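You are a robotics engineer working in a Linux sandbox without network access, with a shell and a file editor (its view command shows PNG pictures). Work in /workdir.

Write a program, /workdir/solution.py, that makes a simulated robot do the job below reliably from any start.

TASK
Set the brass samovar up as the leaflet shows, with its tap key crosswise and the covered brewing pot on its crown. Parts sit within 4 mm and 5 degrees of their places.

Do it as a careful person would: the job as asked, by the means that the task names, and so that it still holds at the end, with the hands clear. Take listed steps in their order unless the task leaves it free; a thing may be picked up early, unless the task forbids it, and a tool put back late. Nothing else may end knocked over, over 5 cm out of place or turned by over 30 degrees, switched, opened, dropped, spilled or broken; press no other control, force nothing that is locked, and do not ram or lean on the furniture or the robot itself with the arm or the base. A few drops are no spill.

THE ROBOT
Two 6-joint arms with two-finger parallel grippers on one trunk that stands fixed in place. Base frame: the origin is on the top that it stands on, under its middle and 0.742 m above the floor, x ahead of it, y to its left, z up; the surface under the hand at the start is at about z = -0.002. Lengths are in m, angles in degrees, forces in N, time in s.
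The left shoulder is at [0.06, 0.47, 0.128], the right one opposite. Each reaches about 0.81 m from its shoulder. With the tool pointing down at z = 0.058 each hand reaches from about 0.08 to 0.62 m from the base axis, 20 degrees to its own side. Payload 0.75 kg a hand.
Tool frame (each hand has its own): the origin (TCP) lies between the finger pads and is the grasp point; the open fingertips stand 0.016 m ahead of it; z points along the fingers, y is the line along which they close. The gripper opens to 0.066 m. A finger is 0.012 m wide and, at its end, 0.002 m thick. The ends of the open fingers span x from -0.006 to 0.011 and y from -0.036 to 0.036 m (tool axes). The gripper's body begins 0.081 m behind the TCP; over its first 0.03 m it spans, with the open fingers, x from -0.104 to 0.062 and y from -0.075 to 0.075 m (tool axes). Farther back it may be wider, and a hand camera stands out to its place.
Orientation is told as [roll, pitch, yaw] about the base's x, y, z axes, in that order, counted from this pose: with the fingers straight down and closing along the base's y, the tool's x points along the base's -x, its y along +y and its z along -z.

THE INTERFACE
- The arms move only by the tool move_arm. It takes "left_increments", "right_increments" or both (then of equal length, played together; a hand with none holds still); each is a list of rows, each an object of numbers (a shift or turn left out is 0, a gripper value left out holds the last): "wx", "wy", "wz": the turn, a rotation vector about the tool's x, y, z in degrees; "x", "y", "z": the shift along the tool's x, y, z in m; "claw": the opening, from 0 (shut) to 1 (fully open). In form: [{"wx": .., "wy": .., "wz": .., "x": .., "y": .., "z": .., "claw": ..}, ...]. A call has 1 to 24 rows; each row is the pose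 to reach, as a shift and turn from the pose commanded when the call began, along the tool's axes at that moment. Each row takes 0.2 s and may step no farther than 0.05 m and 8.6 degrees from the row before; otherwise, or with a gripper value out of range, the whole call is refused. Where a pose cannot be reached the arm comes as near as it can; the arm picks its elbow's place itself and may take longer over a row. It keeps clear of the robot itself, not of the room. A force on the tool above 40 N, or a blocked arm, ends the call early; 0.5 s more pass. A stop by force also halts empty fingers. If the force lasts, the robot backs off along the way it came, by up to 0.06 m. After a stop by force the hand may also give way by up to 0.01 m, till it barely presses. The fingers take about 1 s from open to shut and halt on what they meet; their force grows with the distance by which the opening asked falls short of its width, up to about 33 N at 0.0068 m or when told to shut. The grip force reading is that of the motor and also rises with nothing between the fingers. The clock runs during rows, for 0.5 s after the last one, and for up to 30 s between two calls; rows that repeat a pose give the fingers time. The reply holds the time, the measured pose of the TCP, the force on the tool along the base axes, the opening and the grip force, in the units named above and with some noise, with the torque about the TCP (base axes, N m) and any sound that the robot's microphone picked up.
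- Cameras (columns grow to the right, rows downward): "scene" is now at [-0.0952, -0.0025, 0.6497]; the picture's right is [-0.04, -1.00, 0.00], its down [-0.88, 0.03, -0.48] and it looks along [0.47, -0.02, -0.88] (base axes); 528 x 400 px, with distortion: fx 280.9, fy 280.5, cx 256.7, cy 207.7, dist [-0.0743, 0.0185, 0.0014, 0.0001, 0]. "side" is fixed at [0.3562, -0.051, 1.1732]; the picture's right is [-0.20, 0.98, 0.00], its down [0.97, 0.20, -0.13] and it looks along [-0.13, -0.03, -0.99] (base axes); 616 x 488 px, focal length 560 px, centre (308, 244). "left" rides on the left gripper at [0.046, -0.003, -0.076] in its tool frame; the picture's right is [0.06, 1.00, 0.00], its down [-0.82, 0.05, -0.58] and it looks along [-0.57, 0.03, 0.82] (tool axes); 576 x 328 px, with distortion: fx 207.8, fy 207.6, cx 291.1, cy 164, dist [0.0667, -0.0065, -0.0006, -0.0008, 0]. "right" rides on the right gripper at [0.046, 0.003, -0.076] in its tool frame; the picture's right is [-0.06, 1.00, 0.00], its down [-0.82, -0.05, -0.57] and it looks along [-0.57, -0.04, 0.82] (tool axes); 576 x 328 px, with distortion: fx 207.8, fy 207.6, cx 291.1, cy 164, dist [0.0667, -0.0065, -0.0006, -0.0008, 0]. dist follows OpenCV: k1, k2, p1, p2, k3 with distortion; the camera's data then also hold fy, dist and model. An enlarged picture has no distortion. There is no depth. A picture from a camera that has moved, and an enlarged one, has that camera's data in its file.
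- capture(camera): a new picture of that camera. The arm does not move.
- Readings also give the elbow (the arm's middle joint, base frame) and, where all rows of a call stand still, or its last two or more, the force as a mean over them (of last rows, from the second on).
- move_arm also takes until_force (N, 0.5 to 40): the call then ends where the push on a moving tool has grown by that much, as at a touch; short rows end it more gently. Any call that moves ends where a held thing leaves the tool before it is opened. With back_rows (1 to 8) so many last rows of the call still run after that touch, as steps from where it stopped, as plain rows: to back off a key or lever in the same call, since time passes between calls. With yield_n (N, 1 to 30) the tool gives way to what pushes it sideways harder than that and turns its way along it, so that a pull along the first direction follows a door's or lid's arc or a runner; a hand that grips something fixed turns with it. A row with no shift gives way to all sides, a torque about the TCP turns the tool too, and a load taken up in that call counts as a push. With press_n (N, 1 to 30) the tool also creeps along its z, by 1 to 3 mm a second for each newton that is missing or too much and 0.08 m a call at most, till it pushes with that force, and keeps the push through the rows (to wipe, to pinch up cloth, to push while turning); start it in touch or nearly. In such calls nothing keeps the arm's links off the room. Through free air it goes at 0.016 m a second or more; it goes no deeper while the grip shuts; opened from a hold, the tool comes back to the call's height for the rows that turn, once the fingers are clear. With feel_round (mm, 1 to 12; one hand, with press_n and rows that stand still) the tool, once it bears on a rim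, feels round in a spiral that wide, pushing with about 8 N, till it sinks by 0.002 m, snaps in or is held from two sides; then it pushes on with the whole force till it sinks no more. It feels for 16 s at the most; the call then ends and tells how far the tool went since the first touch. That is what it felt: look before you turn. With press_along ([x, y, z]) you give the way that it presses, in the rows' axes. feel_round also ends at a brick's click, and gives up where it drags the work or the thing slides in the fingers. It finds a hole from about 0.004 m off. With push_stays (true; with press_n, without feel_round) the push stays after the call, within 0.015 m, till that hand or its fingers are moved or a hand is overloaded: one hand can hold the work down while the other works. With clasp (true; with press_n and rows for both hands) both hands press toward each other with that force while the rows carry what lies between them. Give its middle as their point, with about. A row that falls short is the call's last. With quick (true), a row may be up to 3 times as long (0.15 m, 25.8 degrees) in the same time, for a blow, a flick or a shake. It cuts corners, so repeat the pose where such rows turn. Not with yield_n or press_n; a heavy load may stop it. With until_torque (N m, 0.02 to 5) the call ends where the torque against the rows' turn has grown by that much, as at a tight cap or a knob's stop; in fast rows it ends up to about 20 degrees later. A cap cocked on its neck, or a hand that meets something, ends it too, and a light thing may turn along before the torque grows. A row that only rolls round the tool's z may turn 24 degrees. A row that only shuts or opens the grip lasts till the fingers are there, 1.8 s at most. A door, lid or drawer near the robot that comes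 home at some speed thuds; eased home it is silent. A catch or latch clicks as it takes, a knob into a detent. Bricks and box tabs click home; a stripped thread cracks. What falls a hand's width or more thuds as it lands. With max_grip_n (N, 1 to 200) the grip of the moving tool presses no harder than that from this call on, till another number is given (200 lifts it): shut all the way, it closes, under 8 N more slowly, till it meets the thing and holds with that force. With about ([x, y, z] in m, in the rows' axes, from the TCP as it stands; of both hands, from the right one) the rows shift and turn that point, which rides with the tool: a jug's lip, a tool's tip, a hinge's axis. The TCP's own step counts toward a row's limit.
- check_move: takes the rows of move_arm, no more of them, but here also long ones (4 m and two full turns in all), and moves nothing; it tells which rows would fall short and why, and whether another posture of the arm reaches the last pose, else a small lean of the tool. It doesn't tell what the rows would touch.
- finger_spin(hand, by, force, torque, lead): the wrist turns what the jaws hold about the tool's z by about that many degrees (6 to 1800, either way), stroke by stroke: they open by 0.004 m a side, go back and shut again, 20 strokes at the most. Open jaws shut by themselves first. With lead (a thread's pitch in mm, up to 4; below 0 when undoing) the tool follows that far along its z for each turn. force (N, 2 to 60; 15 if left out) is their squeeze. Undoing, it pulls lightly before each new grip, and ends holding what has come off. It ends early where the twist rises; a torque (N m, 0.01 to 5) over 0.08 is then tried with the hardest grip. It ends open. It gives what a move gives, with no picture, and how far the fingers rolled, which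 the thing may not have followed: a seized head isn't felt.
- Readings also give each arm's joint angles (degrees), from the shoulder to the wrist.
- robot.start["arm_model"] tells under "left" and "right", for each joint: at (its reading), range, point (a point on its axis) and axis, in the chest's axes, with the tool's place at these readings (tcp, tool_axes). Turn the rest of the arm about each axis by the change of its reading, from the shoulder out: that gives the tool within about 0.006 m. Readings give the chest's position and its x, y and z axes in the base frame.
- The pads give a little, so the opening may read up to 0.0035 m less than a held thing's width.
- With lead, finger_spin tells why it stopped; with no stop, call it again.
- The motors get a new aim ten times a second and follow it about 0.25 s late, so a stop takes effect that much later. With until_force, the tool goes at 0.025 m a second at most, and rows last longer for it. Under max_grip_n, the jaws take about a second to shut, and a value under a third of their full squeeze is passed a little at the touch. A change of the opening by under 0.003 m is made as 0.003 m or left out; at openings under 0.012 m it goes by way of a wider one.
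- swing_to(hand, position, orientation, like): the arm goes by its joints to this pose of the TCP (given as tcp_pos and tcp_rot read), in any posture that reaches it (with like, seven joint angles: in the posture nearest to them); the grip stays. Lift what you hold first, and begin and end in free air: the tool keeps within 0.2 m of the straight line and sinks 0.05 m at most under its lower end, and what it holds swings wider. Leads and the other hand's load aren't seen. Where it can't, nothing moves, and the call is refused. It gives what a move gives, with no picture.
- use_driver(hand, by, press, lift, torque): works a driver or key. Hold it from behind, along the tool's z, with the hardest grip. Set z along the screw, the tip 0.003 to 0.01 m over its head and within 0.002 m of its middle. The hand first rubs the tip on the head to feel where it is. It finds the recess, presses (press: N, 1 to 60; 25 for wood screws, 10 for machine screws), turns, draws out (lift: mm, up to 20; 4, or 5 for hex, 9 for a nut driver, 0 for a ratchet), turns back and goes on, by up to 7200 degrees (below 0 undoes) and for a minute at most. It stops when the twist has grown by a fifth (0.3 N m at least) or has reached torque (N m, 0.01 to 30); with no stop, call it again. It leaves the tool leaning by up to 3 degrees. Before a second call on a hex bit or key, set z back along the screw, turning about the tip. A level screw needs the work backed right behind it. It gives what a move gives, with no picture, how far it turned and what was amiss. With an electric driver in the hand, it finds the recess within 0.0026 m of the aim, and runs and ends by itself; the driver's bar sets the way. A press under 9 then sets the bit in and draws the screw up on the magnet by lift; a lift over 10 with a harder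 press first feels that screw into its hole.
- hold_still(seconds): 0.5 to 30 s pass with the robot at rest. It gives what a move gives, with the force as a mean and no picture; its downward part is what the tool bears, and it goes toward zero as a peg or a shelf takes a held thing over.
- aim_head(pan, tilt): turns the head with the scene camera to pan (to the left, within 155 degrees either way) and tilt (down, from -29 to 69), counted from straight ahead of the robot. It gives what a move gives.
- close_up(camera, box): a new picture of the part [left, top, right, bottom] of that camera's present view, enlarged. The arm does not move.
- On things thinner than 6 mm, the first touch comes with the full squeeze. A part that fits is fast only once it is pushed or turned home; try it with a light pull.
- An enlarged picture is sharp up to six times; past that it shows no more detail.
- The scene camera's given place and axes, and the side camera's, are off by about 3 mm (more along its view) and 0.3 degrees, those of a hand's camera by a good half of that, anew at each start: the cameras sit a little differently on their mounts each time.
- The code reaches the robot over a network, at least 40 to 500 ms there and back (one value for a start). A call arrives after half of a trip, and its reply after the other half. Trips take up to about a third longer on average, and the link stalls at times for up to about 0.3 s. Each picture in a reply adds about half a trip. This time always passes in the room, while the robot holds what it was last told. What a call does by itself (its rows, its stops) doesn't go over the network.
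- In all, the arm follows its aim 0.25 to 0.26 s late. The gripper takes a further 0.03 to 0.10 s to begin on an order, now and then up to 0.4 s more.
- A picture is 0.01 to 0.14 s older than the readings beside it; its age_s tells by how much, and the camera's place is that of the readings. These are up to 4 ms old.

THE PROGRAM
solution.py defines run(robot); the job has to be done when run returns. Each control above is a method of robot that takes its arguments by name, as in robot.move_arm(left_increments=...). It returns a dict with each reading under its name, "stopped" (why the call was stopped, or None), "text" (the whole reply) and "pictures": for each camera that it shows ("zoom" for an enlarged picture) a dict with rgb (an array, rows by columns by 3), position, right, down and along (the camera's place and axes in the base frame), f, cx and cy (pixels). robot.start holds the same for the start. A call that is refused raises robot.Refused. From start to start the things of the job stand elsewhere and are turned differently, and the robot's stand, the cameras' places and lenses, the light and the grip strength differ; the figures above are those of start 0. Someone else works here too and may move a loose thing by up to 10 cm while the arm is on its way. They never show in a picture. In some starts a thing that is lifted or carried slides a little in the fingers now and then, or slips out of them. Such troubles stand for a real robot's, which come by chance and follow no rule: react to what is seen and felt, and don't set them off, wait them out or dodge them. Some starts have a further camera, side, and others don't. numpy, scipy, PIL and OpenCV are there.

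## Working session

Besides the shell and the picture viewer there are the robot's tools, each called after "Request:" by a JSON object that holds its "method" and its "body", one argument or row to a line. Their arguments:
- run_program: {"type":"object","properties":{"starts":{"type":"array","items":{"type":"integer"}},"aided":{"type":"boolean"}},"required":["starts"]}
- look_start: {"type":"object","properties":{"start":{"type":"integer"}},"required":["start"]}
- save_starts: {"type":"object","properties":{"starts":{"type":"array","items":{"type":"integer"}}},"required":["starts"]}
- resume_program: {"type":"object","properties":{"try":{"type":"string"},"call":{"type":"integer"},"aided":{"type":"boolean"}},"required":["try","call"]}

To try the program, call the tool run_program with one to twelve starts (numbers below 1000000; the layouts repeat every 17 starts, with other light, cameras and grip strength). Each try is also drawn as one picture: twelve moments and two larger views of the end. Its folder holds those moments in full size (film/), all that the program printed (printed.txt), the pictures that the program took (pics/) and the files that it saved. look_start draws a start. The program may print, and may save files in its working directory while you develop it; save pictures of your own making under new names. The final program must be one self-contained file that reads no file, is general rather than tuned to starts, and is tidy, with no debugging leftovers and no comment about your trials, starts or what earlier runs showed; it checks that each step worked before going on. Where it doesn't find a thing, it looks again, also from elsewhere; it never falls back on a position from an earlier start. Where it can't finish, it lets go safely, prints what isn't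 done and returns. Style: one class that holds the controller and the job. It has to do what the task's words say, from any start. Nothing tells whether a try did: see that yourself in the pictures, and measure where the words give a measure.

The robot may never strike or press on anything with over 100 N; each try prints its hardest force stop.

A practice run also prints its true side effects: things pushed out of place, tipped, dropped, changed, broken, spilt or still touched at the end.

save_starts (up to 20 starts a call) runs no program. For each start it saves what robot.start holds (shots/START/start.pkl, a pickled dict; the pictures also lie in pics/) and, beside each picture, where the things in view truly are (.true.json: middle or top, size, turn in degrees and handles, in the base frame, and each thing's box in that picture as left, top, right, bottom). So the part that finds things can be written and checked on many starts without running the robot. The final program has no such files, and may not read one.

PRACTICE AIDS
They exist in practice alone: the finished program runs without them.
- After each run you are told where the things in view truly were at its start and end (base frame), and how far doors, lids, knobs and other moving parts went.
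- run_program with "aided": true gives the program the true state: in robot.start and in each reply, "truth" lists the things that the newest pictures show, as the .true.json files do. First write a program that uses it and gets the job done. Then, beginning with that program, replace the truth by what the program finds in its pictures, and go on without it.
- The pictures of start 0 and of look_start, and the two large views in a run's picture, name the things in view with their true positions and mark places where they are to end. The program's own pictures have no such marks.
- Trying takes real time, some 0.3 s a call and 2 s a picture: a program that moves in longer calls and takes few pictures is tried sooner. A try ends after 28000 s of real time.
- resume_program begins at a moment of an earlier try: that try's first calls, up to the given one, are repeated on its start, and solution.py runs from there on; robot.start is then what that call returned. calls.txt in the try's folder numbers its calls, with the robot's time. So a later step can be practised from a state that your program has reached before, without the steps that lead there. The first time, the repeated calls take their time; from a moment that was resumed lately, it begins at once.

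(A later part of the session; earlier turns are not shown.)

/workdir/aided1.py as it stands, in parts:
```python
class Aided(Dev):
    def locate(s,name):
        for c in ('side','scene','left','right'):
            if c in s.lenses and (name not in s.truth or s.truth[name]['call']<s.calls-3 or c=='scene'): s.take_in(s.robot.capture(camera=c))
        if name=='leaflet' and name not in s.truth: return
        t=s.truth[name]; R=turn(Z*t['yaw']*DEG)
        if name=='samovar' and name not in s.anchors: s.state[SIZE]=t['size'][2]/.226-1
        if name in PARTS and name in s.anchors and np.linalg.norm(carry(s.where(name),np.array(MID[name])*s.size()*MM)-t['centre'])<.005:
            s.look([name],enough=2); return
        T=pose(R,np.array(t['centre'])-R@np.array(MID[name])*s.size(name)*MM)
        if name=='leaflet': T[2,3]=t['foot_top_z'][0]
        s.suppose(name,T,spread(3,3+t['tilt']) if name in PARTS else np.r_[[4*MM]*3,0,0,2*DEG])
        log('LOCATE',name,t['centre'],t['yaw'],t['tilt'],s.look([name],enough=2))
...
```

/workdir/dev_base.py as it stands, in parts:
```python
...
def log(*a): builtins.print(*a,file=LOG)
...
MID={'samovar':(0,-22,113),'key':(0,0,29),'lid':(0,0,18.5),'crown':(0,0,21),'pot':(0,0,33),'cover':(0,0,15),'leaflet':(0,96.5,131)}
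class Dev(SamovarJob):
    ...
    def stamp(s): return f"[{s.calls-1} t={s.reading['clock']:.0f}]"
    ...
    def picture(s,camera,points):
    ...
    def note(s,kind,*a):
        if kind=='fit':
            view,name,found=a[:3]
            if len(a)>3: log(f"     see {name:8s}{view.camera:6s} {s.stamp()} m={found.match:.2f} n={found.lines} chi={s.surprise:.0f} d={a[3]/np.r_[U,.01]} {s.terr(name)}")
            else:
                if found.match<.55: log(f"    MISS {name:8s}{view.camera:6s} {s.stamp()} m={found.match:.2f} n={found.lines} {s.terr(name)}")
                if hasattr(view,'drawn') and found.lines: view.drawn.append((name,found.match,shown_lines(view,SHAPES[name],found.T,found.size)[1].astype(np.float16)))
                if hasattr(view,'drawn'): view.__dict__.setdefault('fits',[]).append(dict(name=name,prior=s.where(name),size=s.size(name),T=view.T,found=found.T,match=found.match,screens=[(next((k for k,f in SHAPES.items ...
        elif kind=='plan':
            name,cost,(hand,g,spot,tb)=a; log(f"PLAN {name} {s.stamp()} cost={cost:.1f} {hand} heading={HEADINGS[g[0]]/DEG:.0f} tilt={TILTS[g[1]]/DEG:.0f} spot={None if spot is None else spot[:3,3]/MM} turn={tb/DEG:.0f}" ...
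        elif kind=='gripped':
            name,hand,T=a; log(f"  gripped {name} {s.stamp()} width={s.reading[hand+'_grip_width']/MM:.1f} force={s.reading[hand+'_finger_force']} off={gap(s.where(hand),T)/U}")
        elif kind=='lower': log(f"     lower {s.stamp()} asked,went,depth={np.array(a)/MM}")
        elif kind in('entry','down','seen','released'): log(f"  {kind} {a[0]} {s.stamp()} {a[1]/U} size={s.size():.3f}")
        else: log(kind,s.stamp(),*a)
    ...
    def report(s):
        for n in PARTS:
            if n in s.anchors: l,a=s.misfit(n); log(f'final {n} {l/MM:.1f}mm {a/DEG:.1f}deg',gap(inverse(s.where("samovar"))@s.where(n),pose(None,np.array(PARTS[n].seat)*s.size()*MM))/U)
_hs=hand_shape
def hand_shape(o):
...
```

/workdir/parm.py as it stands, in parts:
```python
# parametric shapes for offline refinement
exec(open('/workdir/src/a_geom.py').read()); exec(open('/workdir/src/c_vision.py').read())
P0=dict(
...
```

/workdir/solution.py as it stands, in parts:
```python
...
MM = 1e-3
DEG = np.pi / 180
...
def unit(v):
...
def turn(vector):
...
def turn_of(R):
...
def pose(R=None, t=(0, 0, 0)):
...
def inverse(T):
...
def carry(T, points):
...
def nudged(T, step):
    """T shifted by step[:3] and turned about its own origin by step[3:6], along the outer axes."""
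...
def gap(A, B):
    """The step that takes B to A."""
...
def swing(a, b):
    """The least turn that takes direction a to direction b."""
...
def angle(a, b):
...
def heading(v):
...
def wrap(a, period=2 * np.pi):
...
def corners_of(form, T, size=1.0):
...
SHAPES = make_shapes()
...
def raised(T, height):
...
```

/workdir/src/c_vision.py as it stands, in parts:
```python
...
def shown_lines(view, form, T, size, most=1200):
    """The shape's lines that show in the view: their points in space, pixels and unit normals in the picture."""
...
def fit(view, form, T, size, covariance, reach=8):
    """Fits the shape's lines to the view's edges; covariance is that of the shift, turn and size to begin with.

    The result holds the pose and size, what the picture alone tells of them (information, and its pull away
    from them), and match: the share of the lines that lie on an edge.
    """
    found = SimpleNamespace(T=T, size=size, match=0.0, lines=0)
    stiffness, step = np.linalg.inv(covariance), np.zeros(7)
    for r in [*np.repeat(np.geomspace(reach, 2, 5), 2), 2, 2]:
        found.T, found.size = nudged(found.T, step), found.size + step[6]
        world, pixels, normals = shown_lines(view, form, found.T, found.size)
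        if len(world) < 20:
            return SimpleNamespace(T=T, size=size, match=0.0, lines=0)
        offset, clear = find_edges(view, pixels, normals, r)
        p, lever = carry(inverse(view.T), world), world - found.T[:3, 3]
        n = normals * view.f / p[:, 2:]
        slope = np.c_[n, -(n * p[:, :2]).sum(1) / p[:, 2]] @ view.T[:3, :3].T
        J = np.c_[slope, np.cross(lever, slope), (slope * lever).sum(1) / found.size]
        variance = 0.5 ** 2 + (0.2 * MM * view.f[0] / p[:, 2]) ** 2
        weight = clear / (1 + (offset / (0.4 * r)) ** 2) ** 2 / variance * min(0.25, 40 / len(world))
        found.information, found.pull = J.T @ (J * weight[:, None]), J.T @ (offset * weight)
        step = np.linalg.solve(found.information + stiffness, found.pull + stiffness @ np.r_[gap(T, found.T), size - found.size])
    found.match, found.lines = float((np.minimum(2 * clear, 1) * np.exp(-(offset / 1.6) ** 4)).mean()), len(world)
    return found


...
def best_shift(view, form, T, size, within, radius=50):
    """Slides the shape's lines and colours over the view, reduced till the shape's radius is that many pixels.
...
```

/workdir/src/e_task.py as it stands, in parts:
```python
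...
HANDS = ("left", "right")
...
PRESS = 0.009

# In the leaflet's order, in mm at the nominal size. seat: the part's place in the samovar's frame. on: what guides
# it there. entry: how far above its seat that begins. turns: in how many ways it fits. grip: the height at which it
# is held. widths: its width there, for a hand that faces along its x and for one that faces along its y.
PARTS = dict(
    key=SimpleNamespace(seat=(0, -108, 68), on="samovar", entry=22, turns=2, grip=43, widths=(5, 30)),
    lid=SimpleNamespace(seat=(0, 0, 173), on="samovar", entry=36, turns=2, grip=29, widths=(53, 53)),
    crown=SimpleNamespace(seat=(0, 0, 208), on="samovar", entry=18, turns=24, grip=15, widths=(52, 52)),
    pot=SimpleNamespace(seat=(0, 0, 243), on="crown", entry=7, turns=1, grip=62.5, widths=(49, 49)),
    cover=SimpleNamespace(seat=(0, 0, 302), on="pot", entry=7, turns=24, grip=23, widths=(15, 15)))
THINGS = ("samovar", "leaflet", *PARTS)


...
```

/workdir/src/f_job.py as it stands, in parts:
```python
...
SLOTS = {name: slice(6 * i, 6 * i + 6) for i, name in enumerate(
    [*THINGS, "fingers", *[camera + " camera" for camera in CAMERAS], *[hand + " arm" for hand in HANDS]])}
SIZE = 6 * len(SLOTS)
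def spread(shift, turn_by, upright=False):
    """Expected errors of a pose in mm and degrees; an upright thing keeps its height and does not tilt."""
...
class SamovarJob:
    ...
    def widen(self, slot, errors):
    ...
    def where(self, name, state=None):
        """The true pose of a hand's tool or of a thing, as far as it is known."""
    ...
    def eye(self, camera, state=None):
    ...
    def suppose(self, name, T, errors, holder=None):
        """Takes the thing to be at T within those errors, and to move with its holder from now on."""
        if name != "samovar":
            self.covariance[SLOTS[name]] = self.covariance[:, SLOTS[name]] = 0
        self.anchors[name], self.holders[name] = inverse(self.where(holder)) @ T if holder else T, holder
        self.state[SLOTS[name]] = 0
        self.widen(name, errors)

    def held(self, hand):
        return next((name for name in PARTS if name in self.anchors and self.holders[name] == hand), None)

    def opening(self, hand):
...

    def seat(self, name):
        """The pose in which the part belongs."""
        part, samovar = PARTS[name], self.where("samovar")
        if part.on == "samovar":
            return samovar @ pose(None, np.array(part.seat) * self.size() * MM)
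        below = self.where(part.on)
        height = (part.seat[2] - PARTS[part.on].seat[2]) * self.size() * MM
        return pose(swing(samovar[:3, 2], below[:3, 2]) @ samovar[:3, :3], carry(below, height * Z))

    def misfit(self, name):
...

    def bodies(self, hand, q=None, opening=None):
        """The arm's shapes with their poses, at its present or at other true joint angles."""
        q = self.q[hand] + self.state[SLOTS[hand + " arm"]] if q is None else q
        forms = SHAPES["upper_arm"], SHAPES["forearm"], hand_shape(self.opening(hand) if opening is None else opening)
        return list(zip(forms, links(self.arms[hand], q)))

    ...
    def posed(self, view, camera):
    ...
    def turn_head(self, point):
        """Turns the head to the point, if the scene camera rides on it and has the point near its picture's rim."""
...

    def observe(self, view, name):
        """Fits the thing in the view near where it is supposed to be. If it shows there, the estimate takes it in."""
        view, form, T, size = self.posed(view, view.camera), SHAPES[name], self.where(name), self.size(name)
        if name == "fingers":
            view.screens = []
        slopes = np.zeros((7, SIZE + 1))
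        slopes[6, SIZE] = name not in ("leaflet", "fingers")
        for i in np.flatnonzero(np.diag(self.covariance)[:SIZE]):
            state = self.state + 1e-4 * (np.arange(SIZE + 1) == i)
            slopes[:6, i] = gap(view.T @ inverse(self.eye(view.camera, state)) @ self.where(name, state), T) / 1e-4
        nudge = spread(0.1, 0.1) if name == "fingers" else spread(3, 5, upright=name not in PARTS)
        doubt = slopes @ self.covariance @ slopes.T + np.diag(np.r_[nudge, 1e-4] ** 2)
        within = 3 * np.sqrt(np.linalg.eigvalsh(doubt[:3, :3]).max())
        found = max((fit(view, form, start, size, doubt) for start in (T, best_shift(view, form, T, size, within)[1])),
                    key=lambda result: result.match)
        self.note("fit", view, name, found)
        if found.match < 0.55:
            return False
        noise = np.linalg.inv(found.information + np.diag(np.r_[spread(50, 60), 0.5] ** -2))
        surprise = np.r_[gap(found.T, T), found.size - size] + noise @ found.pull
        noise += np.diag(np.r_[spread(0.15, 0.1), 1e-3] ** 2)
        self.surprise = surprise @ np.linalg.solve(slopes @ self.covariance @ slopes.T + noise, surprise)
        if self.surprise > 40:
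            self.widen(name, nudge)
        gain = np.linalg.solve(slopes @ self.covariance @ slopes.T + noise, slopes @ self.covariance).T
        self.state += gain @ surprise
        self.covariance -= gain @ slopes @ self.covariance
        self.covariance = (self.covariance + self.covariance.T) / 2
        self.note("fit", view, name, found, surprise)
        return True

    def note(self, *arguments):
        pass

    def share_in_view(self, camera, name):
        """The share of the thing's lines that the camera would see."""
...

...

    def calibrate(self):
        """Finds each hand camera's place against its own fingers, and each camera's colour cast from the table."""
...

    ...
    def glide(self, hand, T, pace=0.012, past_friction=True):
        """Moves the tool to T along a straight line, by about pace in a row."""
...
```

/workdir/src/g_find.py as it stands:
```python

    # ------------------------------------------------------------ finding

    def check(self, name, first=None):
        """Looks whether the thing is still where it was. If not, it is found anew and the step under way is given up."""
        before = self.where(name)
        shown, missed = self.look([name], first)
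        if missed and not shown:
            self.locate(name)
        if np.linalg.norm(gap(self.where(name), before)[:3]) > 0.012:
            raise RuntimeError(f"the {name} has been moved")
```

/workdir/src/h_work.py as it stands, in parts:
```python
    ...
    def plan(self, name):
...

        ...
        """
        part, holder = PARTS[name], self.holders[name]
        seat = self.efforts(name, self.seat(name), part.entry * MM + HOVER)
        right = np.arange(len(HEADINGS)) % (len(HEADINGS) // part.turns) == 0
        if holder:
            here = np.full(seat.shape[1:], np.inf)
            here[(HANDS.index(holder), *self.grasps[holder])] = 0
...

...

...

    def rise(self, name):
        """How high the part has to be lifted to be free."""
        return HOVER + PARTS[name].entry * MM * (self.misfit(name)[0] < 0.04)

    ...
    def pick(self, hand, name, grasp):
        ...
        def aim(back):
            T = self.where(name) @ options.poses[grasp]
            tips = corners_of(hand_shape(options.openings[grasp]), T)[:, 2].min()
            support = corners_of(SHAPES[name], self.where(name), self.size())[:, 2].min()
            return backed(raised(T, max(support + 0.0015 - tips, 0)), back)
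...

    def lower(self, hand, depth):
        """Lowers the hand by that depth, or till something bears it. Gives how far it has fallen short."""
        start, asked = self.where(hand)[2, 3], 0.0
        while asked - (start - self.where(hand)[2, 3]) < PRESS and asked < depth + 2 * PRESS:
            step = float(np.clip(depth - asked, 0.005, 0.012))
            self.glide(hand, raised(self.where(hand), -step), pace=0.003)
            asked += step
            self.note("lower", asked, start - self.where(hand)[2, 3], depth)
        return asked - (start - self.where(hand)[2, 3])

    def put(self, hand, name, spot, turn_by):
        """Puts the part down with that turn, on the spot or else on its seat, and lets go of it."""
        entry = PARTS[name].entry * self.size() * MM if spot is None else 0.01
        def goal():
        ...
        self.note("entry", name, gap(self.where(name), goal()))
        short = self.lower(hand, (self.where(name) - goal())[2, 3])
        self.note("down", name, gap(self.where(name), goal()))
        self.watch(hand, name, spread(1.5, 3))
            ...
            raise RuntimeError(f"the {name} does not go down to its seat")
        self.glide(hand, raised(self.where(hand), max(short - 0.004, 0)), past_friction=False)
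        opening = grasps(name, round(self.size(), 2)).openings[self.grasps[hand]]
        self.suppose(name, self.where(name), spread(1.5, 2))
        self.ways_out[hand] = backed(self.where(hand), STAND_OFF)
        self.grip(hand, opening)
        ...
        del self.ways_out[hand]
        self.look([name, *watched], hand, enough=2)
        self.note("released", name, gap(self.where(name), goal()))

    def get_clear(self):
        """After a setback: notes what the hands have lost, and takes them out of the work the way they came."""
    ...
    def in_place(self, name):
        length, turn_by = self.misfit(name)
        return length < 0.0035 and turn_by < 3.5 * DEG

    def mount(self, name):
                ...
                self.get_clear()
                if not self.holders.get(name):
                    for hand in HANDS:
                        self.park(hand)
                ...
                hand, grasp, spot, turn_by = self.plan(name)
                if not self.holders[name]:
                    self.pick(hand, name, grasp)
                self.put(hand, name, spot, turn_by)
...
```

```bash
cd /workdir && ls runs/010_start2; head -5 runs/010_start2/calls.txt | cut -c1-200; python - <<'EOF'
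p='src/f_job.py'; s=open(p).read()
a=s.index("    def observe(self"); b=s.index("    def note(self")
s=s[:a]+'''    def observe(self, view, name):
        """Fits the thing in the view near where it is supposed to be. If it shows there, the estimate takes it in."""
        view, form, T, size = self.posed(view, view.camera), SHAPES[name], self.where(name), self.size(name)
        if name == "fingers":
            view.screens = []
        slopes = np.zeros((7, SIZE + 1))
        slopes[6, SIZE] = name not in ("leaflet", "fingers")
        for i in np.flatnonzero(np.diag(self.covariance)[:SIZE]):
            state = self.state + 1e-4 * (np.arange(SIZE + 1) == i)
            slopes[:6, i] = gap(view.T @ inverse(self.eye(view.camera, state)) @ self.where(name, state), T) / 1e-4
        flaws = np.diag(np.r_[spread(0.25, 0.25 / form.radius / DEG), 0.2 / form.radius] ** 2)
        doubt = slopes @ self.covariance @ slopes.T + flaws
        within = 3 * np.sqrt(np.linalg.eigvalsh(doubt[:3, :3]).max()) + 0.004
        best = None
        for start, favour in ((T, 0.03), (best_shift(view, form, T, size, within)[1], 0)):
            found = fit(view, form, start, size, 2 * doubt)
            noise = np.linalg.inv(found.information + np.diag(np.r_[spread(50, 60), 0.5] ** -2))
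            found.surprise = np.r_[gap(found.T, T), found.size - size] + noise @ found.pull
            found.weights = np.linalg.inv(doubt + noise)
            found.odd = found.surprise @ found.weights @ found.surprise
            found.merit = found.match + favour + 0.1 * (found.odd < 40)
            best = found if best is None or found.merit > best.merit else best
        self.note("fit", view, name, best)
        if best.match < 0.55 or best.odd > 40:
            return False
        gain = self.covariance @ slopes.T @ best.weights
        self.state += gain @ best.surprise
        self.covariance -= gain @ slopes @ self.covariance
        self.covariance = (self.covariance + self.covariance.T) / 2
        self.note("fit", view, name, best, True)
        return True

'''+s[b:]
s=s.replace('''        below = self.where(part.on)
        height = (part.seat[2] - PARTS[part.on].seat[2]) * self.size() * MM
        return pose(swing(samovar[:3, 2], below[:3, 2]) @ samovar[:3, :3], carry(below, height * Z))
''','''        own = samovar @ pose(None, np.array(part.seat) * self.size() * MM)
        below, height = self.where(part.on), (part.seat[2] - PARTS[part.on].seat[2]) * self.size() * MM
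        return nudged(own, np.r_[carry(below, height * Z) - own[:3, 3], turn_of(swing(own[:3, 2], below[:3, 2]))] * part.follows)
''')
a=s.index("    def seat(self"); b=s.index("    def bodies(self")
s=s[:a]+'''    def place(self, name):
        """The pose in which the part belongs on the samovar."""
        return self.where("samovar") @ pose(None, np.array(PARTS[name].seat) * self.size() * MM)

    def seat(self, name):
        """The part's place, shifted some way towards the part that guides it, for that has play of its own."""
        part, T = PARTS[name], self.place(name)
        if part.on == "samovar":
            return T
        below = self.where(part.on) @ pose(None, (part.seat[2] - PARTS[part.on].seat[2]) * self.size() * MM * Z)
        return nudged(T, np.r_[below[:3, 3] - T[:3, 3], turn_of(swing(T[:3, 2], below[:3, 2]))] * part.follows)

    def misfit(self, name, goal):
        """How far the part is from that pose, as a length and an angle."""
        part, T = PARTS[name], inverse(goal) @ self.where(name)
        twist = wrap(heading(T[:3, 0]), 2 * np.pi / part.turns) if part.turns < 3 else 0
        return np.linalg.norm(T[:3, 3]), np.hypot(angle(T[:3, 2], Z), twist)

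'''+s[b:]
a=s.index("    def share_in_view(self"); b=s.index("    def calibrate(self")
s=s[:a]+'''    def share_in_view(self, view, name):
        """The share of the thing's lines that show in the view."""
        thing = SHAPES[name], self.where(name), self.size(name)
        bare = SimpleNamespace(T=view.T, f=np.ones(2), c=np.full(2, 1e6), size=np.full(2, 2e6), screens=[])
        return len(shown_lines(view, *thing, most=300)[0]) / max(len(shown_lines(bare, *thing, most=300)[0]), 1)

    def look(self, names, first=None, enough=1):
        """Looks at the things with one camera after another till enough have shown the first of them.

        Gives the number of cameras that showed it, and the number that should have done so but did not.
        """
        points = corners_of(SHAPES[names[0]], self.where(names[0]), self.size(names[0]))[::7]
        middle = points.mean(0)
        for name in names[1:]:
            others = corners_of(SHAPES[name], self.where(name), self.size(name))[::7]
            points = np.vstack([points, others[np.linalg.norm(others - middle, axis=1) < 0.2]])
        self.turn_head(middle)
        shares = {camera: self.share_in_view(self.posed(view, camera), names[0]) for camera, view in self.lenses.items()}
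        shown = missed = 0
        for camera in sorted(shares, key=lambda c: -shares[c] - (c == first) + 0.3 * (c in HANDS)):
            if shares[camera] > 0.2 and shown < enough:
                margin = 0.01 + 0.05 * np.linalg.norm(self.eye(camera)[:3, 3] - middle) * (camera in HANDS)
                view = self.picture(camera, points + margin * unit(points - middle))
                for name in names[:0:-1]:
                    if self.share_in_view(view, name) > (0.1 if name == "samovar" else 0.3):
                        self.observe(view, name)
                seen = self.observe(view, names[0])
                shown, missed = shown + seen, missed + (not seen and shares[camera] > 0.4)
        return shown, missed

'''+s[b:]
s=s.replace("        if name != \"samovar\":\n            self.covariance[SLOTS[name]] = self.covariance[:, SLOTS[name]] = 0\n","        if name != \"samovar\":\n            self.covariance[SLOTS[name]] = self.covariance[:, SLOTS[name]] = 0\n")
s=s.replace('''    def held(self, hand):
        return next((name for name in PARTS if name in self.anchors and self.holders[name] == hand), None)
''','''    def held(self, hand):
        return next((name for name in PARTS if self.holders.get(name) == hand), None)
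''')
open(p,'w').write(s)

p='src/c_vision.py'; s=open(p).read()
s=s.replace("            return SimpleNamespace(T=T, size=size, match=0.0, lines=0)","            return SimpleNamespace(T=T, size=size, match=0.0, lines=0, information=np.zeros((7, 7)), pull=np.zeros(7))")
open(p,'w').write(s)

p='src/e_task.py'; s=open(p).read()
a=s.index("# In the leaflet's order"); b=s.index("THINGS =")
s=s[:a]+'''# In the leaflet's order, in mm at the nominal size. seat: the part's place in the samovar's frame. on: what guides
# it there. follows: by what share it goes with that guide's play. entry: how far above its seat the guide begins.
# slack: how far off its seat it is left. turns: in how many ways it fits. grip: the height at which it is held.
# widths: its width there, for a hand that faces along its x and for one that faces along its y.
PARTS = dict(
    key=SimpleNamespace(seat=(0, -108, 68), on="samovar", entry=22, slack=3, turns=2, grip=43, widths=(5, 30)),
    lid=SimpleNamespace(seat=(0, 0, 173), on="samovar", entry=36, slack=3, turns=2, grip=29, widths=(53, 53)),
    crown=SimpleNamespace(seat=(0, 0, 208), on="samovar", entry=18, slack=3, turns=24, grip=15, widths=(52, 52)),
    pot=SimpleNamespace(seat=(0, 0, 243), on="crown", follows=0.4, entry=7, slack=1.8, turns=1, grip=62.5, widths=(49, 49)),
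    cover=SimpleNamespace(seat=(0, 0, 302), on="pot", follows=0.9, entry=7, slack=3, turns=24, grip=23, widths=(15, 15)))
'''+s[b:]
open(p,'w').write(s)

p='src/h_work.py'; s=open(p).read()
s=s.replace('''        part, holder = PARTS[name], self.holders[name]
''','''        part, holder = PARTS[name], self.holders[name]
''').replace("        if holder:\n            here","        if holder in HANDS:\n            here")
s=s.replace("(self.misfit(name)[0] < 0.04)","(self.misfit(name, self.seat(name))[0] < 0.04)")
s=s.replace("            tips = corners_of(hand_shape(options.openings[grasp]), T)[:, 2].min()\n","            tips = carry(T, np.array(list(product((-1.3, 8), (-3, 3), (15.7,)))) * MM * [1, options.openings[grasp] / 6, 1])[:, 2].min()\n")
a=s.index("    def lower(self"); b=s.index("    def put(self")
s=s[:a]+'''    def lower(self, hand, depth):
        """Lowers the hand till something bears it: lightly at that depth, more firmly before. Gives the way lost."""
        start, asked, lost = self.where(hand)[2, 3], 0.0, 0.0
        while lost < (0.002 if asked - lost > depth - 0.002 else PRESS) and asked < depth + 2 * PRESS:
            step = float(np.clip(depth + 0.003 - asked, 0.003, 0.013))
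            self.glide(hand, raised(self.where(hand), -step), pace=0.003)
            asked += step
            lost = asked - (start - self.where(hand)[2, 3])
            self.note("lower", asked, asked - lost, depth)
        return lost

'''+s[b:]
s=s.replace('''        short = self.lower(hand, (self.where(name) - goal())[2, 3])
''','''        lost = self.lower(hand, (self.where(name) - goal())[2, 3])
        self.jostled(*watched, *[PARTS[name].on] * (spot is None))
''')
s=s.replace('''        self.glide(hand, raised(self.where(hand), max(short - 0.004, 0)), past_friction=False)
''','''        if lost > 0.005:
            self.glide(hand, raised(self.where(hand), lost - 0.003), past_friction=False)
''')
s=s.replace('''        self.suppose(name, self.where(name), spread(1.5, 2))
''','''        self.suppose(name, self.where(name), spread(1.5, 2), holder="samovar" if spot is None else None)
''')
s=s.replace('''        self.look([name, *watched], hand, enough=2)
''','''        self.jostled(*watched)
        self.look([name, *watched], hand, enough=2)
''')
s=s.replace('''    def get_clear(self):''','''    def jostled(self, *names):
        for name in set(names):
            self.widen(name, spread(0.6, 0.5, upright=name == "samovar"))

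    def get_clear(self):''')
s=s.replace('''        length, turn_by = self.misfit(name)
        return length < 0.0035 and turn_by < 3.5 * DEG
''','''        length, turn_by = self.misfit(name, self.seat(name))
        return length < PARTS[name].slack * MM and turn_by < 3.3 * DEG
''')
s=s.replace("                if not self.holders.get(name):\n","                if self.holders.get(name) not in HANDS:\n").replace("                if not self.holders[name]:\n","                if self.holders[name] not in HANDS:\n")
open(p,'w').write(s)

p='src/g_find.py'; s=open(p).read()
s=s.replace('''        shown, missed = self.look([name], first)
        if missed and not shown:
            self.locate(name)
''','''        shown, missed = self.look([name], first)
        if missed and not shown:
            self.widen(name, spread(3, 4, upright=name == "samovar"))
            if not self.look([name], first, enough=2)[0]:
                self.locate(name)
''')
open(p,'w').write(s)

p='dev_base.py'; s=open(p).read()
s=s.replace("chi={s.surprise:.0f} d={a[3]/np.r_[U,.01]}","chi={found.odd:.0f} d={found.surprise/np.r_[U,.01]}")
s=s.replace("if found.match<.55: log(f\"    MISS {name:8s}{view.camera:6s} {s.stamp()} m={found.match:.2f} n={found.lines} ","if found.match<.55 or found.odd>40: log(f\"    MISS {name:8s}{view.camera:6s} {s.stamp()} m={found.match:.2f} n={found.lines} chi={found.odd:.0f} d={found.surprise/np.r_[U,.01]} ")
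s=s.replace("l,a=s.misfit(n);","l,a=s.misfit(n,s.place(n));")
open(p,'w').write(s)
p='aided1.py'; s=open(p).read()
s=s.replace('''        s.suppose(name,T,spread(3,3+t['tilt'])''','''        if t['tilt']>2 and name in PARTS:
            s.suppose(name,T,spread(1,1)); mid=np.array(MID[name])*s.size()*MM
            cam=max(('scene','side') if 'side' in s.lenses else ('scene',),key=lambda c:s.share_in_view(s.posed(s.lenses[c],c),name))
            v=s.picture(cam,corners_of(SHAPES[name],T,s.size()*1.6)); opts=[]
            for a,b in product(np.arange(12)*np.pi/6,(0,np.pi/2) if name=='key' else (0,)):
                R2=turn(np.array([np.cos(a),np.sin(a),0])*t['tilt']*DEG)@(R if name!='key' else turn(Z*(a+b)))
                T2=best_shift(v,SHAPES[name],pose(R2,np.array(t['centre'])-R2@mid),s.size(),.012)[1]
                opts.append(fit(v,SHAPES[name],T2,s.size(),np.diag(np.r_[spread(3,8),.002]**2)))
            T=max(opts,key=lambda f:f.match).T
        s.suppose(name,T,spread(3,4)''')
s=s.replace("        if name in PARTS and name in s.anchors and np.linalg.norm(carry(s.where(name),np.array(MID[name])*s.size()*MM)-t['centre'])<.005:\n            s.look([name],enough=2); return","        if name in PARTS and name in s.anchors and np.linalg.norm(carry(s.where(name),np.array(MID[name])*s.size()*MM)-t['centre'])<.008 and s.look([name],enough=2)[0]: return")
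open(p,'w').write(s)
EOF
cat src/[a-h]_*.py dev_base.py aided1.py > solution.py; python -c "import lib"
```

```text
calls.txt
film
film.png
log.pkl
log.txt
pics
printed.txt
solution.py
1 4.7 s move_arm
2 5.8 s move_arm
3 9.7 s move_arm
4 9.8 s capture
5 9.9 s close_up
```

Request:
{"method": "run_program", "body": {
  "starts": [0,1,4,5,6,8,10,11,13,17],
  "aided": true
}}

```text
start 0: the simulator could not run this start; take another

start 1: the program ran to its end; ended at 597 s after 323 calls; force stops 0; side effects: none; picture: runs/011_start1/film.png
truly, at the start (base frame, m): brass charcoal samovar middle [0.311, 0.08, 0.101], turned -91.0 degrees; brass tap key middle [0.167, 0.134, 0.021], turned 147.0 degrees; samovar ring lid middle [0.346, 0.284, 0.02], turned -164.0 degrees; samovar crown middle [0.393, -0.107, 0.02], turned 112.0 degrees; small brewing pot middle [0.411, -0.292, 0.034], turned -9.0 degrees; brewing pot cover middle [0.246, -0.327, 0.014], turned 97.0 degrees; teapot board middle [0.335, -0.219, -0.002], turned -87.0 degrees; samovar lid board middle [0.298, 0.358, 0.009], turned -72.0 degrees; samovar leaflet middle [0.598, -0.165, 0.126], turned -87.0 degrees
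truly, at the end (base frame, m): brass charcoal samovar middle [0.369, 0.104, 0.101], turned -92.0 degrees; brass tap key middle [0.287, 0.107, 0.086], turned -93.0 degrees; samovar ring lid middle [0.389, 0.103, 0.175], turned 88.0 degrees; samovar crown middle [0.389, 0.103, 0.211], turned 72.0 degrees; small brewing pot middle [0.389, 0.102, 0.255], turned -92.0 degrees; brewing pot cover middle [0.39, 0.102, 0.294], turned -153.0 degrees; samovar lid board middle [0.298, 0.358, 0.009], turned -73.0 degrees; teapot board middle [0.335, -0.219, -0.002], turned -87.0 degrees
Setback: the left arm was stopped (stopped in row 6 (left hand): the held thing left the tool; the commanded pose is now the measured one).
Setback: the crown does not go down to its seat.
Setback: the crown does not go down to its seat.

start 4: the program ran to its end; ended at 599 s after 313 calls; force stops 0; side effects: none; picture: runs/011_start4/film.png
truly, at the start (base frame, m): brass charcoal samovar middle [0.329, -0.065, 0.101], turned -53.0 degrees; brass tap key middle [0.196, 0.235, 0.028], turned -119.0 degrees; samovar ring lid middle [0.401, 0.195, 0.014], turned -7.0 degrees; samovar crown middle [0.149, -0.248, 0.011], turned -121.0 degrees; small brewing pot middle [0.346, -0.491, 0.023], turned -158.0 degrees; brewing pot cover middle [0.354, -0.325, 0.015], turned 29.0 degrees; teapot board middle [0.408, -0.308, -0.004], turned -73.0 degrees; samovar lid board middle [0.256, 0.248, 0.007], turned -81.0 degrees; samovar leaflet middle [0.651, -0.277, 0.124], turned -79.0 degrees
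truly, at the end (base frame, m): brass charcoal samovar middle [0.329, -0.065, 0.101], turned -53.0 degrees; brass tap key middle [0.262, -0.116, 0.085], turned 127.0 degrees; samovar ring lid middle [0.345, -0.053, 0.177], turned -53.0 degrees; samovar crown middle [0.345, -0.052, 0.214], turned 68.0 degrees; small brewing pot middle [0.345, -0.053, 0.259], turned -53.0 degrees; brewing pot cover middle [0.343, -0.053, 0.299], turned 22.0 degrees; samovar lid board middle [0.256, 0.248, 0.007], turned -81.0 degrees; teapot board middle [0.408, -0.308, -0.004], turned -73.0 degrees

start 5: the simulator could not run this start; take another

start 6: the simulator could not run this start; take another

start 8: the simulator could not run this start; take another

start 10: the simulator could not run this start; take another

start 11: the simulator could not run this start; take another

start 13: the simulator could not run this start; take another

start 17: the simulator could not run this start; take another
```

```bash
cd /workdir; ls -d runs/011*; ls -la runs/011_start0 2>/dev/null | head; free -m; dmesg 2>/dev/null | tail -3; cat /sys/fs/cgroup/memory.events /sys/fs/cgroup/memory.peak /sys/fs/cgroup/memory.max 2>/dev/null; df -h /workdir | tail -1; du -sh runs; ps aux --sort=-rss | head -5 | cut -c1-200
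```

```text
runs/011_start0
runs/011_start1
runs/011_start10
runs/011_start11
runs/011_start13
runs/011_start17
runs/011_start4
runs/011_start5
runs/011_start6
runs/011_start8
total 132
drwxr-xr-x  4 agent agent  4096 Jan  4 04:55 .
drwxr-xr-x 44 agent agent  4096 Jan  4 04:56 ..
drwxr-xr-x  2 agent agent 12288 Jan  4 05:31 .link
-rw-r--r--  1 agent agent 20975 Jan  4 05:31 log.txt
drwxr-xr-x  2 agent agent 12288 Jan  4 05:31 pics
-rw-r--r--  1 agent agent     0 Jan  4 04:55 printed.txt
-rw-r--r--  1 agent agent 70301 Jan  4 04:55 solution.py
               total        used        free      shared  buff/cache   available
Mem:            3984         354        3548          13         305        3629
Swap:              0           0           0
/dev/vda        252G  3.0G   79G   4% /
1.5G	runs
USER       PID %CPU %MEM    VSZ   RSS TTY      STAT START   TIME COMMAND
root         1  0.6  0.3  65360 13592 ?        S<Ll 03:13   0:58 /process_api --firecracker-init --addr 0.0.0.0:2024 --max-ws-buffer-size 32768 --block-local-connections --log-vsock-port 5002 --contro
agent      856  0.0  0.1   7112  4232 ?        R    05:43   0:00 ps aux --sort=-rss
agent      858  0.0  0.0   7696  3356 ?        S    05:43   0:00 cut -c1-200
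```

```bash
cd /workdir && grep -v -e '     see' -e LOCATE -e SOUND runs/011_start1/log.txt | grep -v '  lower' | cut -c1-150 | head -70; grep SOUND runs/011_start1/log.txt | cut -c1-250| head -5
```

```text
PLAN key [33 t=10] cost=4.5 left heading=90 tilt=30 spot=None turn=0
  gripped key [43 t=42] width=27.4 force=28.9 off=[-0.3  1.  -0.6  0.1 -0.1 -0. ]
## Setback: the left arm was stopped (stopped in row 6 (left hand): the held thing left the tool; the commanded pose is now the measured one).
PLAN key [53 t=54] cost=4.5 left heading=90 tilt=30 spot=None turn=0
  gripped key [62 t=75] width=27.4 force=28.6 off=[-0.1  0.1  0.3 -0.  -0.3 -0.3]
  entry key [80 t=98] [-0.9  0.3 24.4  0.1  0.1 -0.3] size=0.946
  down key [83 t=102] [-0.1 -0.2  0.1  0.3 -0.4 -0.7] size=0.946
  seen key [85 t=102] [-0.1 -0.2 -0.   0.9  0.2 -1. ] size=0.946
  released key [89 t=108] [-1.3 -0.4  0.1  0.3  1.4 -0.8] size=0.946
PLAN lid [100 t=117] cost=5.5 left heading=345 tilt=-20 spot=None turn=180
  gripped lid [111 t=182] width=49.7 force=29.0 off=[ 0.2  0.   0.1 -0.1  0.1  0. ]
    MISS samovar left   [121 t=234] m=0.54 n=96 chi=0 d=[-6.1 -1.2  0.2 -0.3  1.5 -0.   0.1] err=[ 1.2 -3.   0.7] yaw=-0 tilt=0/0
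    MISS samovar left   [128 t=242] m=0.54 n=96 chi=2 d=[-11.4  11.    0.1   2.9   3.2   0.   -0.4] err=[ 2.2 -3.6  0.9] yaw=-0 tilt=0/0
  entry lid [129 t=242] [-0.2 -0.1 39.5  0.4  0.  -0.1] size=0.946
  down lid [133 t=250] [-0.6 -0.4  0.1 -0.1 -0.4 -0. ] size=0.946
  seen lid [135 t=250] [-0.3 -0.7  0.4 -0.1 -0.5  0.1] size=0.946
  released lid [139 t=258] [-0.4 -0.7  0.2  0.1 -0.3  0.2] size=0.946
PLAN crown [149 t=268] cost=4.7 right heading=345 tilt=50 spot=None turn=165
    MISS crown   right  [153 t=310] m=0.50 n=322 chi=16 d=[ 3.3 -5.5 -9.8 -0.1 -0.4  0.3  0.3] err=[ 3.7 -4.2 -0.8] yaw=2 tilt=15/15
    MISS crown   right  [157 t=314] m=0.42 n=251 chi=20 d=[ 5.9 -3.5 -9.3 -0.6  0.  -0.   0. ] err=[ 3.7 -4.2 -0.7] yaw=2 tilt=15/15
  gripped crown [161 t=321] width=51.5 force=29.4 off=[ 1.2  0.3 -1.  -0.2 -0.1 -0.1]
    MISS crown   right  [163 t=323] m=0.40 n=233 chi=19 d=[ 4.3 -4.1 -8.   0.4 -1.1  0.3  0.1] err=[ 6.8 -4.6 -1.2] yaw=2 tilt=15/16
    MISS samovar right  [171 t=334] m=0.22 n=73 chi=20 d=[-14.4  13.7   2.8   1.    0.9   1.9  -0.8] err=[ 2.4 -4.2  0.7] yaw=-0 tilt=0/0
    MISS crown   right  [171 t=334] m=0.53 n=237 chi=15 d=[ 1.5 -4.6 -8.   1.7 -0.6  0.   0.4] err=[24.  -4.5 -0.5] yaw=3 tilt=1/2
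    MISS crown   left   [172 t=334] m=0.33 n=200 chi=21 d=[-13.8  -1.3  -1.3   3.7  -1.9   0.1   0.9] err=[24.2 -4.5 -0.8] yaw=3 tilt=0/2
    MISS crown   scene  [173 t=334] m=0.33 n=122 chi=28 d=[-12.    3.7  -6.7   3.2   1.6   0.1  -0.2] err=[24.2 -4.5 -0.8] yaw=3 tilt=0/2
    MISS crown   right  [174 t=334] m=0.37 n=233 chi=2 d=[ 3.7 -2.9 -8.9  1.1 -1.   0.  -0. ] err=[24.2 -4.5 -0.8] yaw=3 tilt=0/2
    MISS samovar right  [177 t=340] m=0.35 n=70 chi=31 d=[13.2 -8.8 -8.5 -0.2  0.1 -0.  -0.1] err=[ 2.5 -4.1  0.7] yaw=-0 tilt=0/0
  entry crown [183 t=349] [-0.1  0.4 19.6 -0.1  0.2  0.3] size=0.945
  down crown [185 t=352] [ 1.   0.2 13.5  1.4 -0.8  0.3] size=0.945
  seen crown [187 t=352] [ 0.3 -0.1 14.3 -0.1 -0.4 -0.6] size=0.945
## Setback: the crown does not go down to its seat.
PLAN crown [188 t=356] cost=2.8 right heading=345 tilt=50 spot=None turn=165
    MISS samovar right  [194 t=364] m=0.51 n=56 chi=14 d=[ 2.4 -1.8 -3.6  0.1  0.2 -0.  -0.1] err=[ 2.9 -3.5  0.4] yaw=-0 tilt=0/0
  entry crown [201 t=374] [-0.5 -0.6 21.2 -0.3  0.1 -0. ] size=0.945
  down crown [203 t=377] [ 0.9  1.6 14.   1.4 -1.1  0.1] size=0.945
  seen crown [205 t=377] [ 0.5  1.1 14.4 -0.3 -0.2 -0.5] size=0.945
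## Setback: the crown does not go down to its seat.
PLAN crown [206 t=380] cost=2.8 right heading=345 tilt=50 spot=None turn=165
  entry crown [217 t=393] [-0.3  0.  20.4 -0.2  0.  -0.1] size=0.944
  down crown [219 t=397] [ 1.2 -1.1  1.4  0.2 -0.2  0.1] size=0.944
  seen crown [221 t=397] [ 0.5 -2.3  1.1 -2.3  1.1 -0.5] size=0.944
  released crown [225 t=443] [ 0.8 -0.6 -0.5  0.1 -0.3 -0.5] size=0.945
PLAN pot [235 t=451] cost=4.2 right heading=135 tilt=60 spot=None turn=0
  gripped pot [245 t=475] width=46.1 force=29.3 off=[ 0.1  0.1  1.9 -0.1 -0.3 -0.2]
  entry pot [264 t=505] [-0.8 -0.  10.8  0.3  0.2  0.5] size=0.944
  down pot [265 t=507] [-0.7 -1.2  0.9  0.5  0.1  0.3] size=0.944
  seen pot [267 t=507] [-0.  -1.   0.7  0.6 -0.   0.7] size=0.944
  released pot [271 t=513] [ 0.2 -1.  -0.   0.  -0.2  0.7] size=0.944
PLAN cover [281 t=522] cost=6.2 right heading=0 tilt=-70 spot=None turn=300
  gripped cover [289 t=542] width=13.0 force=29.0 off=[ 0.6 -1.   0.6 -0.1  0.  -0.2]
  entry cover [307 t=572] [-0.3  0.8 11.7  0.3  0.1  0.4] size=0.945
  down cover [309 t=575] [-0.7  1.9  1.8  0.2 -0.6  0.4] size=0.945
    MISS cover   left   [311 t=575] m=0.49 n=137 chi=2 d=[ 1.2 -0.3 -0.3 -1.3 -0.3 -0.5  0.3] err=[ 0.1 -4.6  1.3] yaw=1 tilt=1/2
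  seen cover [311 t=575] [-2.5  1.6  2.   0.6  1.   0.3] size=0.945
  released cover [316 t=582] [-1.1 -0.3  1.4  0.1 -0.5  0.3] size=0.945
final key 0.8mm 0.7deg [ 0.5 -0.6 -0.1 -0.4  0.2 -0.5]
final lid 0.6mm 0.2deg [   0.5   -0.4   -0.2   -0.2    0.  -179.8]
final crown 0.6mm 0.3deg [  0.6  -0.   -0.1  -0.3   0.3 164.4]
final pot 1.2mm 0.7deg [ 1.1  0.5 -0.1 -0.   0.   0.7]
final cover 1.4mm 0.3deg [  1.    1.   -0.1   0.2   0.3 -59.6]
```

```bash
cd /workdir && for s in 0 5 6 8 10 11 13 17; do echo $s $(stat -c %y runs/011_start$s/log.txt | cut -c12-19) $(grep -c . runs/011_start$s/log.txt) $(grep -e PLAN -e '##' runs/011_start$s/log.txt | cut -c1-60 | tr '\n' '|' | sed 's/heading=[0-9]*//g; s/spot=None//g; s/cost=//g' | cut -c1-420); done; stat -c %y runs/011_start1/log.txt runs/011_start4/log.txt; sed -n '/left the tool/,/PLAN/p' runs/011_start1/log.txt | cut -c1-160; sed -n 43,50p runs/011_start1/calls.txt
```

```text
0 05:31:39 184 PLAN key [30 t=13] 5.7 left tilt=10 |PLAN lid [76 t=91] 5.2 left tilt=-20 spot=N|PLAN crown [125 t=234] 8.3 right tilt=-40 s|PLAN pot [172 t=344] 3.9 right tilt=-50 spot=|
5 05:19:45 80 PLAN key [38 t=10] 4.6 left tilt=20 spot=Non|## Setback: the left arm was stopped (stopped in row 5 (left|PLAN key [61 t=73] inf left tilt=-170 spot=No|## Setback: no hand can take the key to its place.|PLAN key [65 t=73] inf left tilt=-170 spot=No|## Setback: no hand can take the key to its place.|PLAN key [69 t=73] inf left tilt=-170 spot=No|## Setback: no hand can take the key to its place.|PLAN key [73 t=73]
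6 05:13:05 72 PLAN key [33 t=13] inf left tilt=-170 spot=No|## Setback: no hand can take the key to its place.|PLAN key [37 t=13] inf left tilt=-170 spot=No|## Setback: no hand can take the key to its place.|PLAN key [41 t=13] inf left tilt=-170 spot=No|## Setback: no hand can take the key to its place.|PLAN key [45 t=13] inf left tilt=-170 spot=No|## Setback: no hand can take the key to its place.|PLAN key [49 t=13] inf left
8 05:21:29 114 PLAN key [29 t=10] 4.5 right tilt=30 spot=N|## Setback: the right hand has missed the key.|PLAN key [58 t=87] 26.6 left tilt=90 spot=N|PLAN key [105 t=182] 8.7 left tilt=60 spot=|
10 05:31:38 166 PLAN key [28 t=10] 6.8 left tilt=40 spot=No|PLAN lid [75 t=105] 4.9 left tilt=-30 spot=No|PLAN crown [121 t=252] 5.9 right tilt=-40 s|PLAN pot [175 t=389] 4.3 right tilt=30 spot|
11 04:58:29 50 PLAN key [30 t=8] 4.4 left tilt=-30 spot=Non|## Setback: the left arm was stopped (stopped in row 6 (left|PLAN key [51 t=71] 20.0 left tilt=-80 spot=N|## Setback: the left arm was stopped (stopped in row 5 (left|
13 05:21:28 117 PLAN key [34 t=10] 4.7 left tilt=20 spot=Non|PLAN lid [85 t=80] 4.6 left tilt=-20 spot=Non|PLAN crown [131 t=213] 4.8 right tilt=50 spo|
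17 05:31:56 187 PLAN key [32 t=11] 5.8 left tilt=0 |PLAN lid [83 t=89] 4.9 left tilt=-30 spot=N|PLAN crown [135 t=196] 7.6 right tilt=-40 spo|PLAN pot [187 t=309] 3.8 right tilt=-50 spot=|
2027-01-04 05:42:58.128248769 +0000
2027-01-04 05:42:52.712248571 +0000
## Setback: the left arm was stopped (stopped in row 6 (left hand): the held thing left the tool; the commanded pose is now the measured one).
     see key     scene  [51 t=54] m=0.82 n=202 chi=1 d=[ 0.8 -1.1 -1.   0.   0.  -0.2 -0.6] err=[ 0.6 -1.1 -0.6] yaw=-0 tilt=0/0
     see key     side   [52 t=54] m=0.91 n=216 chi=0 d=[-0.3 -0.2  0.9 -0.3 -0.1 -0.   0.2] err=[ 0.3 -1.2  0.1] yaw=-0 tilt=0/0
LOCATE key [0.166, 0.136, 0.021] 148.0 0 (2, 0)
     see samovar scene  [53 t=54] m=0.85 n=866 chi=0 d=[-0.1  0.  -0.1  0.   0.   0.  -0. ] err=[-1.9 -0.8  2.4] yaw=-0 tilt=0/0
PLAN key [53 t=54] cost=4.5 left heading=90 tilt=30 spot=None turn=0
43 42.1 s move_arm
44 44.2 s move_arm
45 45.5 s move_arm
46 46.4 s move_arm
47 51.1 s move_arm
48 52.5 s move_arm
49 54.0 s move_arm
50 54.1 s capture
```

```bash
cd /workdir && sed -n '/PLAN key/,/PLAN key/p' runs/011_start8/log.txt | head -16 | cut -c1-160; echo; sed -n '/PLAN key/,$p' runs/011_start11/log.txt | cut -c1-160; ls runs/011_start8/pics | head -80 | grep png | tr '\n' ' '; grep -e LOCATE -e gripped runs/011_start5/log.txt | grep key | head -3
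```

```text
PLAN key [29 t=10] cost=4.5 right heading=270 tilt=30 spot=None turn=180
    MISS key     right  [32 t=46] m=0.12 n=213 chi=14 d=[22.7 -4.7 -3.7 -0.7 -0.6  0.3 -1.3] err=[ 0.1  3.  -1.2] yaw=-1 tilt=0/0
     see key     scene  [33 t=46] m=0.85 n=199 chi=0 d=[ 0.   0.  -0.  -0.2  0.   0.2 -0.1] err=[ 0.1  3.1 -1.2] yaw=-1 tilt=0/0
    MISS key     right  [35 t=50] m=0.02 n=225 chi=0 d=[ 1.5 -0.6 -0.6 -0.5 -0.6 -0.1  0.1] err=[ 0.1  3.1 -1.2] yaw=-1 tilt=0/0
     see key     left   [36 t=50] m=0.85 n=238 chi=3 d=[-0.2 -0.8 -0.9  0.7 -0.  -0.7 -1. ] err=[ 0.2  2.9 -1.2] yaw=-1 tilt=0/0
    MISS key     right  [39 t=55] m=0.11 n=235 chi=15 d=[20.9 -8.8 -7.3 -0.6  0.2 -0.2  0.4] err=[ 0.2  2.9 -1.2] yaw=-1 tilt=0/0
     see key     left   [40 t=55] m=0.88 n=238 chi=2 d=[-0.1 -0.5 -0.7  0.6 -0.1 -0.5 -0.8] err=[ 0.2  2.7 -1.3] yaw=-1 tilt=0/0
  gripped key [47 t=70] width=0.0 force=26.0 off=[ 0.3 -1.5 -5.4 -0.5 -0.4  0.3]
## Setback: the right hand has missed the key.
     see key     scene  [56 t=87] m=0.83 n=251 chi=2 d=[ 1.8 -1.7 -0.5  2.1  1.9  3.  -0.2] err=[-0.2  3.6 -1.9] yaw=0 tilt=101/101
     see key     left   [57 t=87] m=0.83 n=245 chi=2 d=[ 0.2 -0.3 -0.7  1.3  0.4 -0.7 -0.5] err=[ 0.   3.5 -2.1] yaw=0 tilt=101/101
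LOCATE key [0.159, 0.206, 0.008] 125.0 101 (2, 0)
     see samovar scene  [58 t=87] m=0.90 n=876 chi=0 d=[-0.  -0.  -0.1  0.   0.1  0.  -0. ] err=[ 0.8 -0.5  1. ] yaw=-0 tilt=0/0
PLAN key [58 t=87] cost=26.6 left heading=270 tilt=90 spot=None turn=105
PLAN key [105 t=182] cost=8.7 left heading=270 tilt=60 spot=None turn=180
     see key     scene  [107 t=232] m=0.72 n=198 chi=1 d=[-0.2  0.2  0.   0.2 -0.3  0.1  0.9] err=[ 1.6 -2.  -1.7] yaw=1 tilt=2/0

PLAN key [30 t=8] cost=4.4 left heading=90 tilt=-30 spot=None turn=180
     see key     left   [33 t=44] m=0.89 n=192 chi=3 d=[-4.7  2.6 -2.8  2.4 -0.9 -4.1 -0.3] err=[ 1.5 -0.4  0.2] yaw=0 tilt=0/0
     see key     left   [35 t=47] m=0.87 n=160 chi=1 d=[ 1.1  0.3 -0.  -0.1 -0.1 -0.2 -0.1] err=[ 1.5 -0.4  0.1] yaw=0 tilt=0/0
     see key     left   [38 t=51] m=0.93 n=154 chi=0 d=[ 0.1  0.1  0.1 -0.3 -0.  -0.1  0. ] err=[ 1.5 -0.3  0.1] yaw=0 tilt=0/0
  gripped key [40 t=56] width=31.0 force=33.5 off=[-0.3 -0.3 -0.4 -0.1 -0.  -0.3]
## Setback: the left arm was stopped (stopped in row 6 (left hand): the held thing left the tool; the commanded pose is now the measured one).
     see key     scene  [49 t=71] m=0.84 n=237 chi=3 d=[ 2.3  3.1  0.  -1.1  0.9 -4.4 -0.2] err=[ 0.6 -0.7  0.3] yaw=1 tilt=101/101
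     see key     side   [50 t=71] m=0.84 n=258 chi=2 d=[ 0.  -0.  -0.1  3.1 -3.  -0.9 -0.4] err=[ 0.6 -0.8  0.3] yaw=1 tilt=101/101
LOCATE key [0.28, 0.106, 0.003] 49.0 101 (2, 0)
     see samovar scene  [51 t=71] m=0.90 n=660 chi=0 d=[-0. -0. -0.  0.  0. -0. -0.] err=[ 0.6 -0.7 -0.5] yaw=1 tilt=0/0
PLAN key [51 t=71] cost=20.0 left heading=90 tilt=-80 spot=None turn=150
     see key     scene  [53 t=86] m=0.83 n=239 chi=0 d=[ 0.   0.1 -0.1 -1.3  1.2  0.3 -0.1] err=[ 0.6 -0.7  0.2] yaw=1 tilt=101/101
     see key     left   [56 t=95] m=0.82 n=236 chi=1 d=[ 0.9  0.1 -1.4  1.4 -1.6 -0.2 -0.1] err=[ 0.6 -0.6  0.1] yaw=1 tilt=101/101
     see key     left   [59 t=99] m=0.85 n=233 chi=1 d=[ 0.1 -0.   0.1  1.5 -1.5 -0.3  0. ] err=[ 0.6 -0.6  0.2] yaw=1 tilt=101/101
  gripped key [69 t=119] width=31.4 force=32.3 off=[-2.  -1.1 -1.3 -0.4  0.8  0.7]
     see key     left   [71 t=121] m=0.93 n=218 chi=2 d=[-2.  -0.1  0.2  2.  -1.7 -1.9 -0.1] err=[ 1.2 -0.8  0.2] yaw=0 tilt=102/103
     see key     side   [72 t=121] m=0.72 n=166 chi=0 d=[-0.   0.  -0.1  0.7 -0.8 -0.5 -0.3] err=[ 1.1 -0.8  0.1] yaw=0 tilt=102/103
## Setback: the left arm was stopped (stopped in row 5 (left hand): the held thing left the tool; the commanded pose is now the measured one).
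     see key     scene  [79 t=135] m=0.81 n=239 chi=0 d=[-0.1  0.2 -0.5 -0.  -0.1 -0.  -0.4] err=[ 0.9 -1.2 -1. ] yaw=-1 tilt=101/101
     see key     side   [80 t=135] m=0.87 n=263 chi=2 d=[ 0.2  0.   1.  -2.1 -1.7  0.6 -0.9] err=[ 1.  -1.2  0. ] yaw=-0 tilt=101/101
LOCATE key [0.303, 0.095, 0.003] 119.0 101 (2, 0)
     see samovar scene  [81 t=135] m=0.90 n=661 chi=0 d=[-0. -0. -0.  0.  0. -0. -0.] err=[ 0.6 -0.6 -0.5] yaw=1 tilt=0/0
000_left.png 000_right.png 000_scene.png 000_side.png 005_scene.png 006_zoom.png 007_zoom.png 008_scene.png 009_zoom.png 010_zoom.png 011_scene.png 012_zoom.png 013_zoom.png 014_scene.png 015_zoom.png 016_zoom.png 017_scene.png 018_zoom.png 019_zoom.png 020_scene.png 021_zoom.png 022_zoom.png 023_zoom.png 024_scene.png 025_zoom.png 026_zoom.png 027_scene.png 028_zoom.png 029_zoom.png 030_zoom.png 034_zoom.png 035_zoom.png 038_zoom.png 039_zoom.png 042_zoom.png 044_zoom.png 062_scene.png 063_zoom.png 064_zoom.png 065_zoom.png LOCATE key [0.222, 0.085, 0.023] -152.0 0 (2, 0)
  gripped key [48 t=57] width=26.7 force=33.0 off=[ 1.2 -0.9 -0.8 -0.5  0.3  0.5]
LOCATE key [0.241, 0.049, 0.004] -147.0 101 (2, 0)
```

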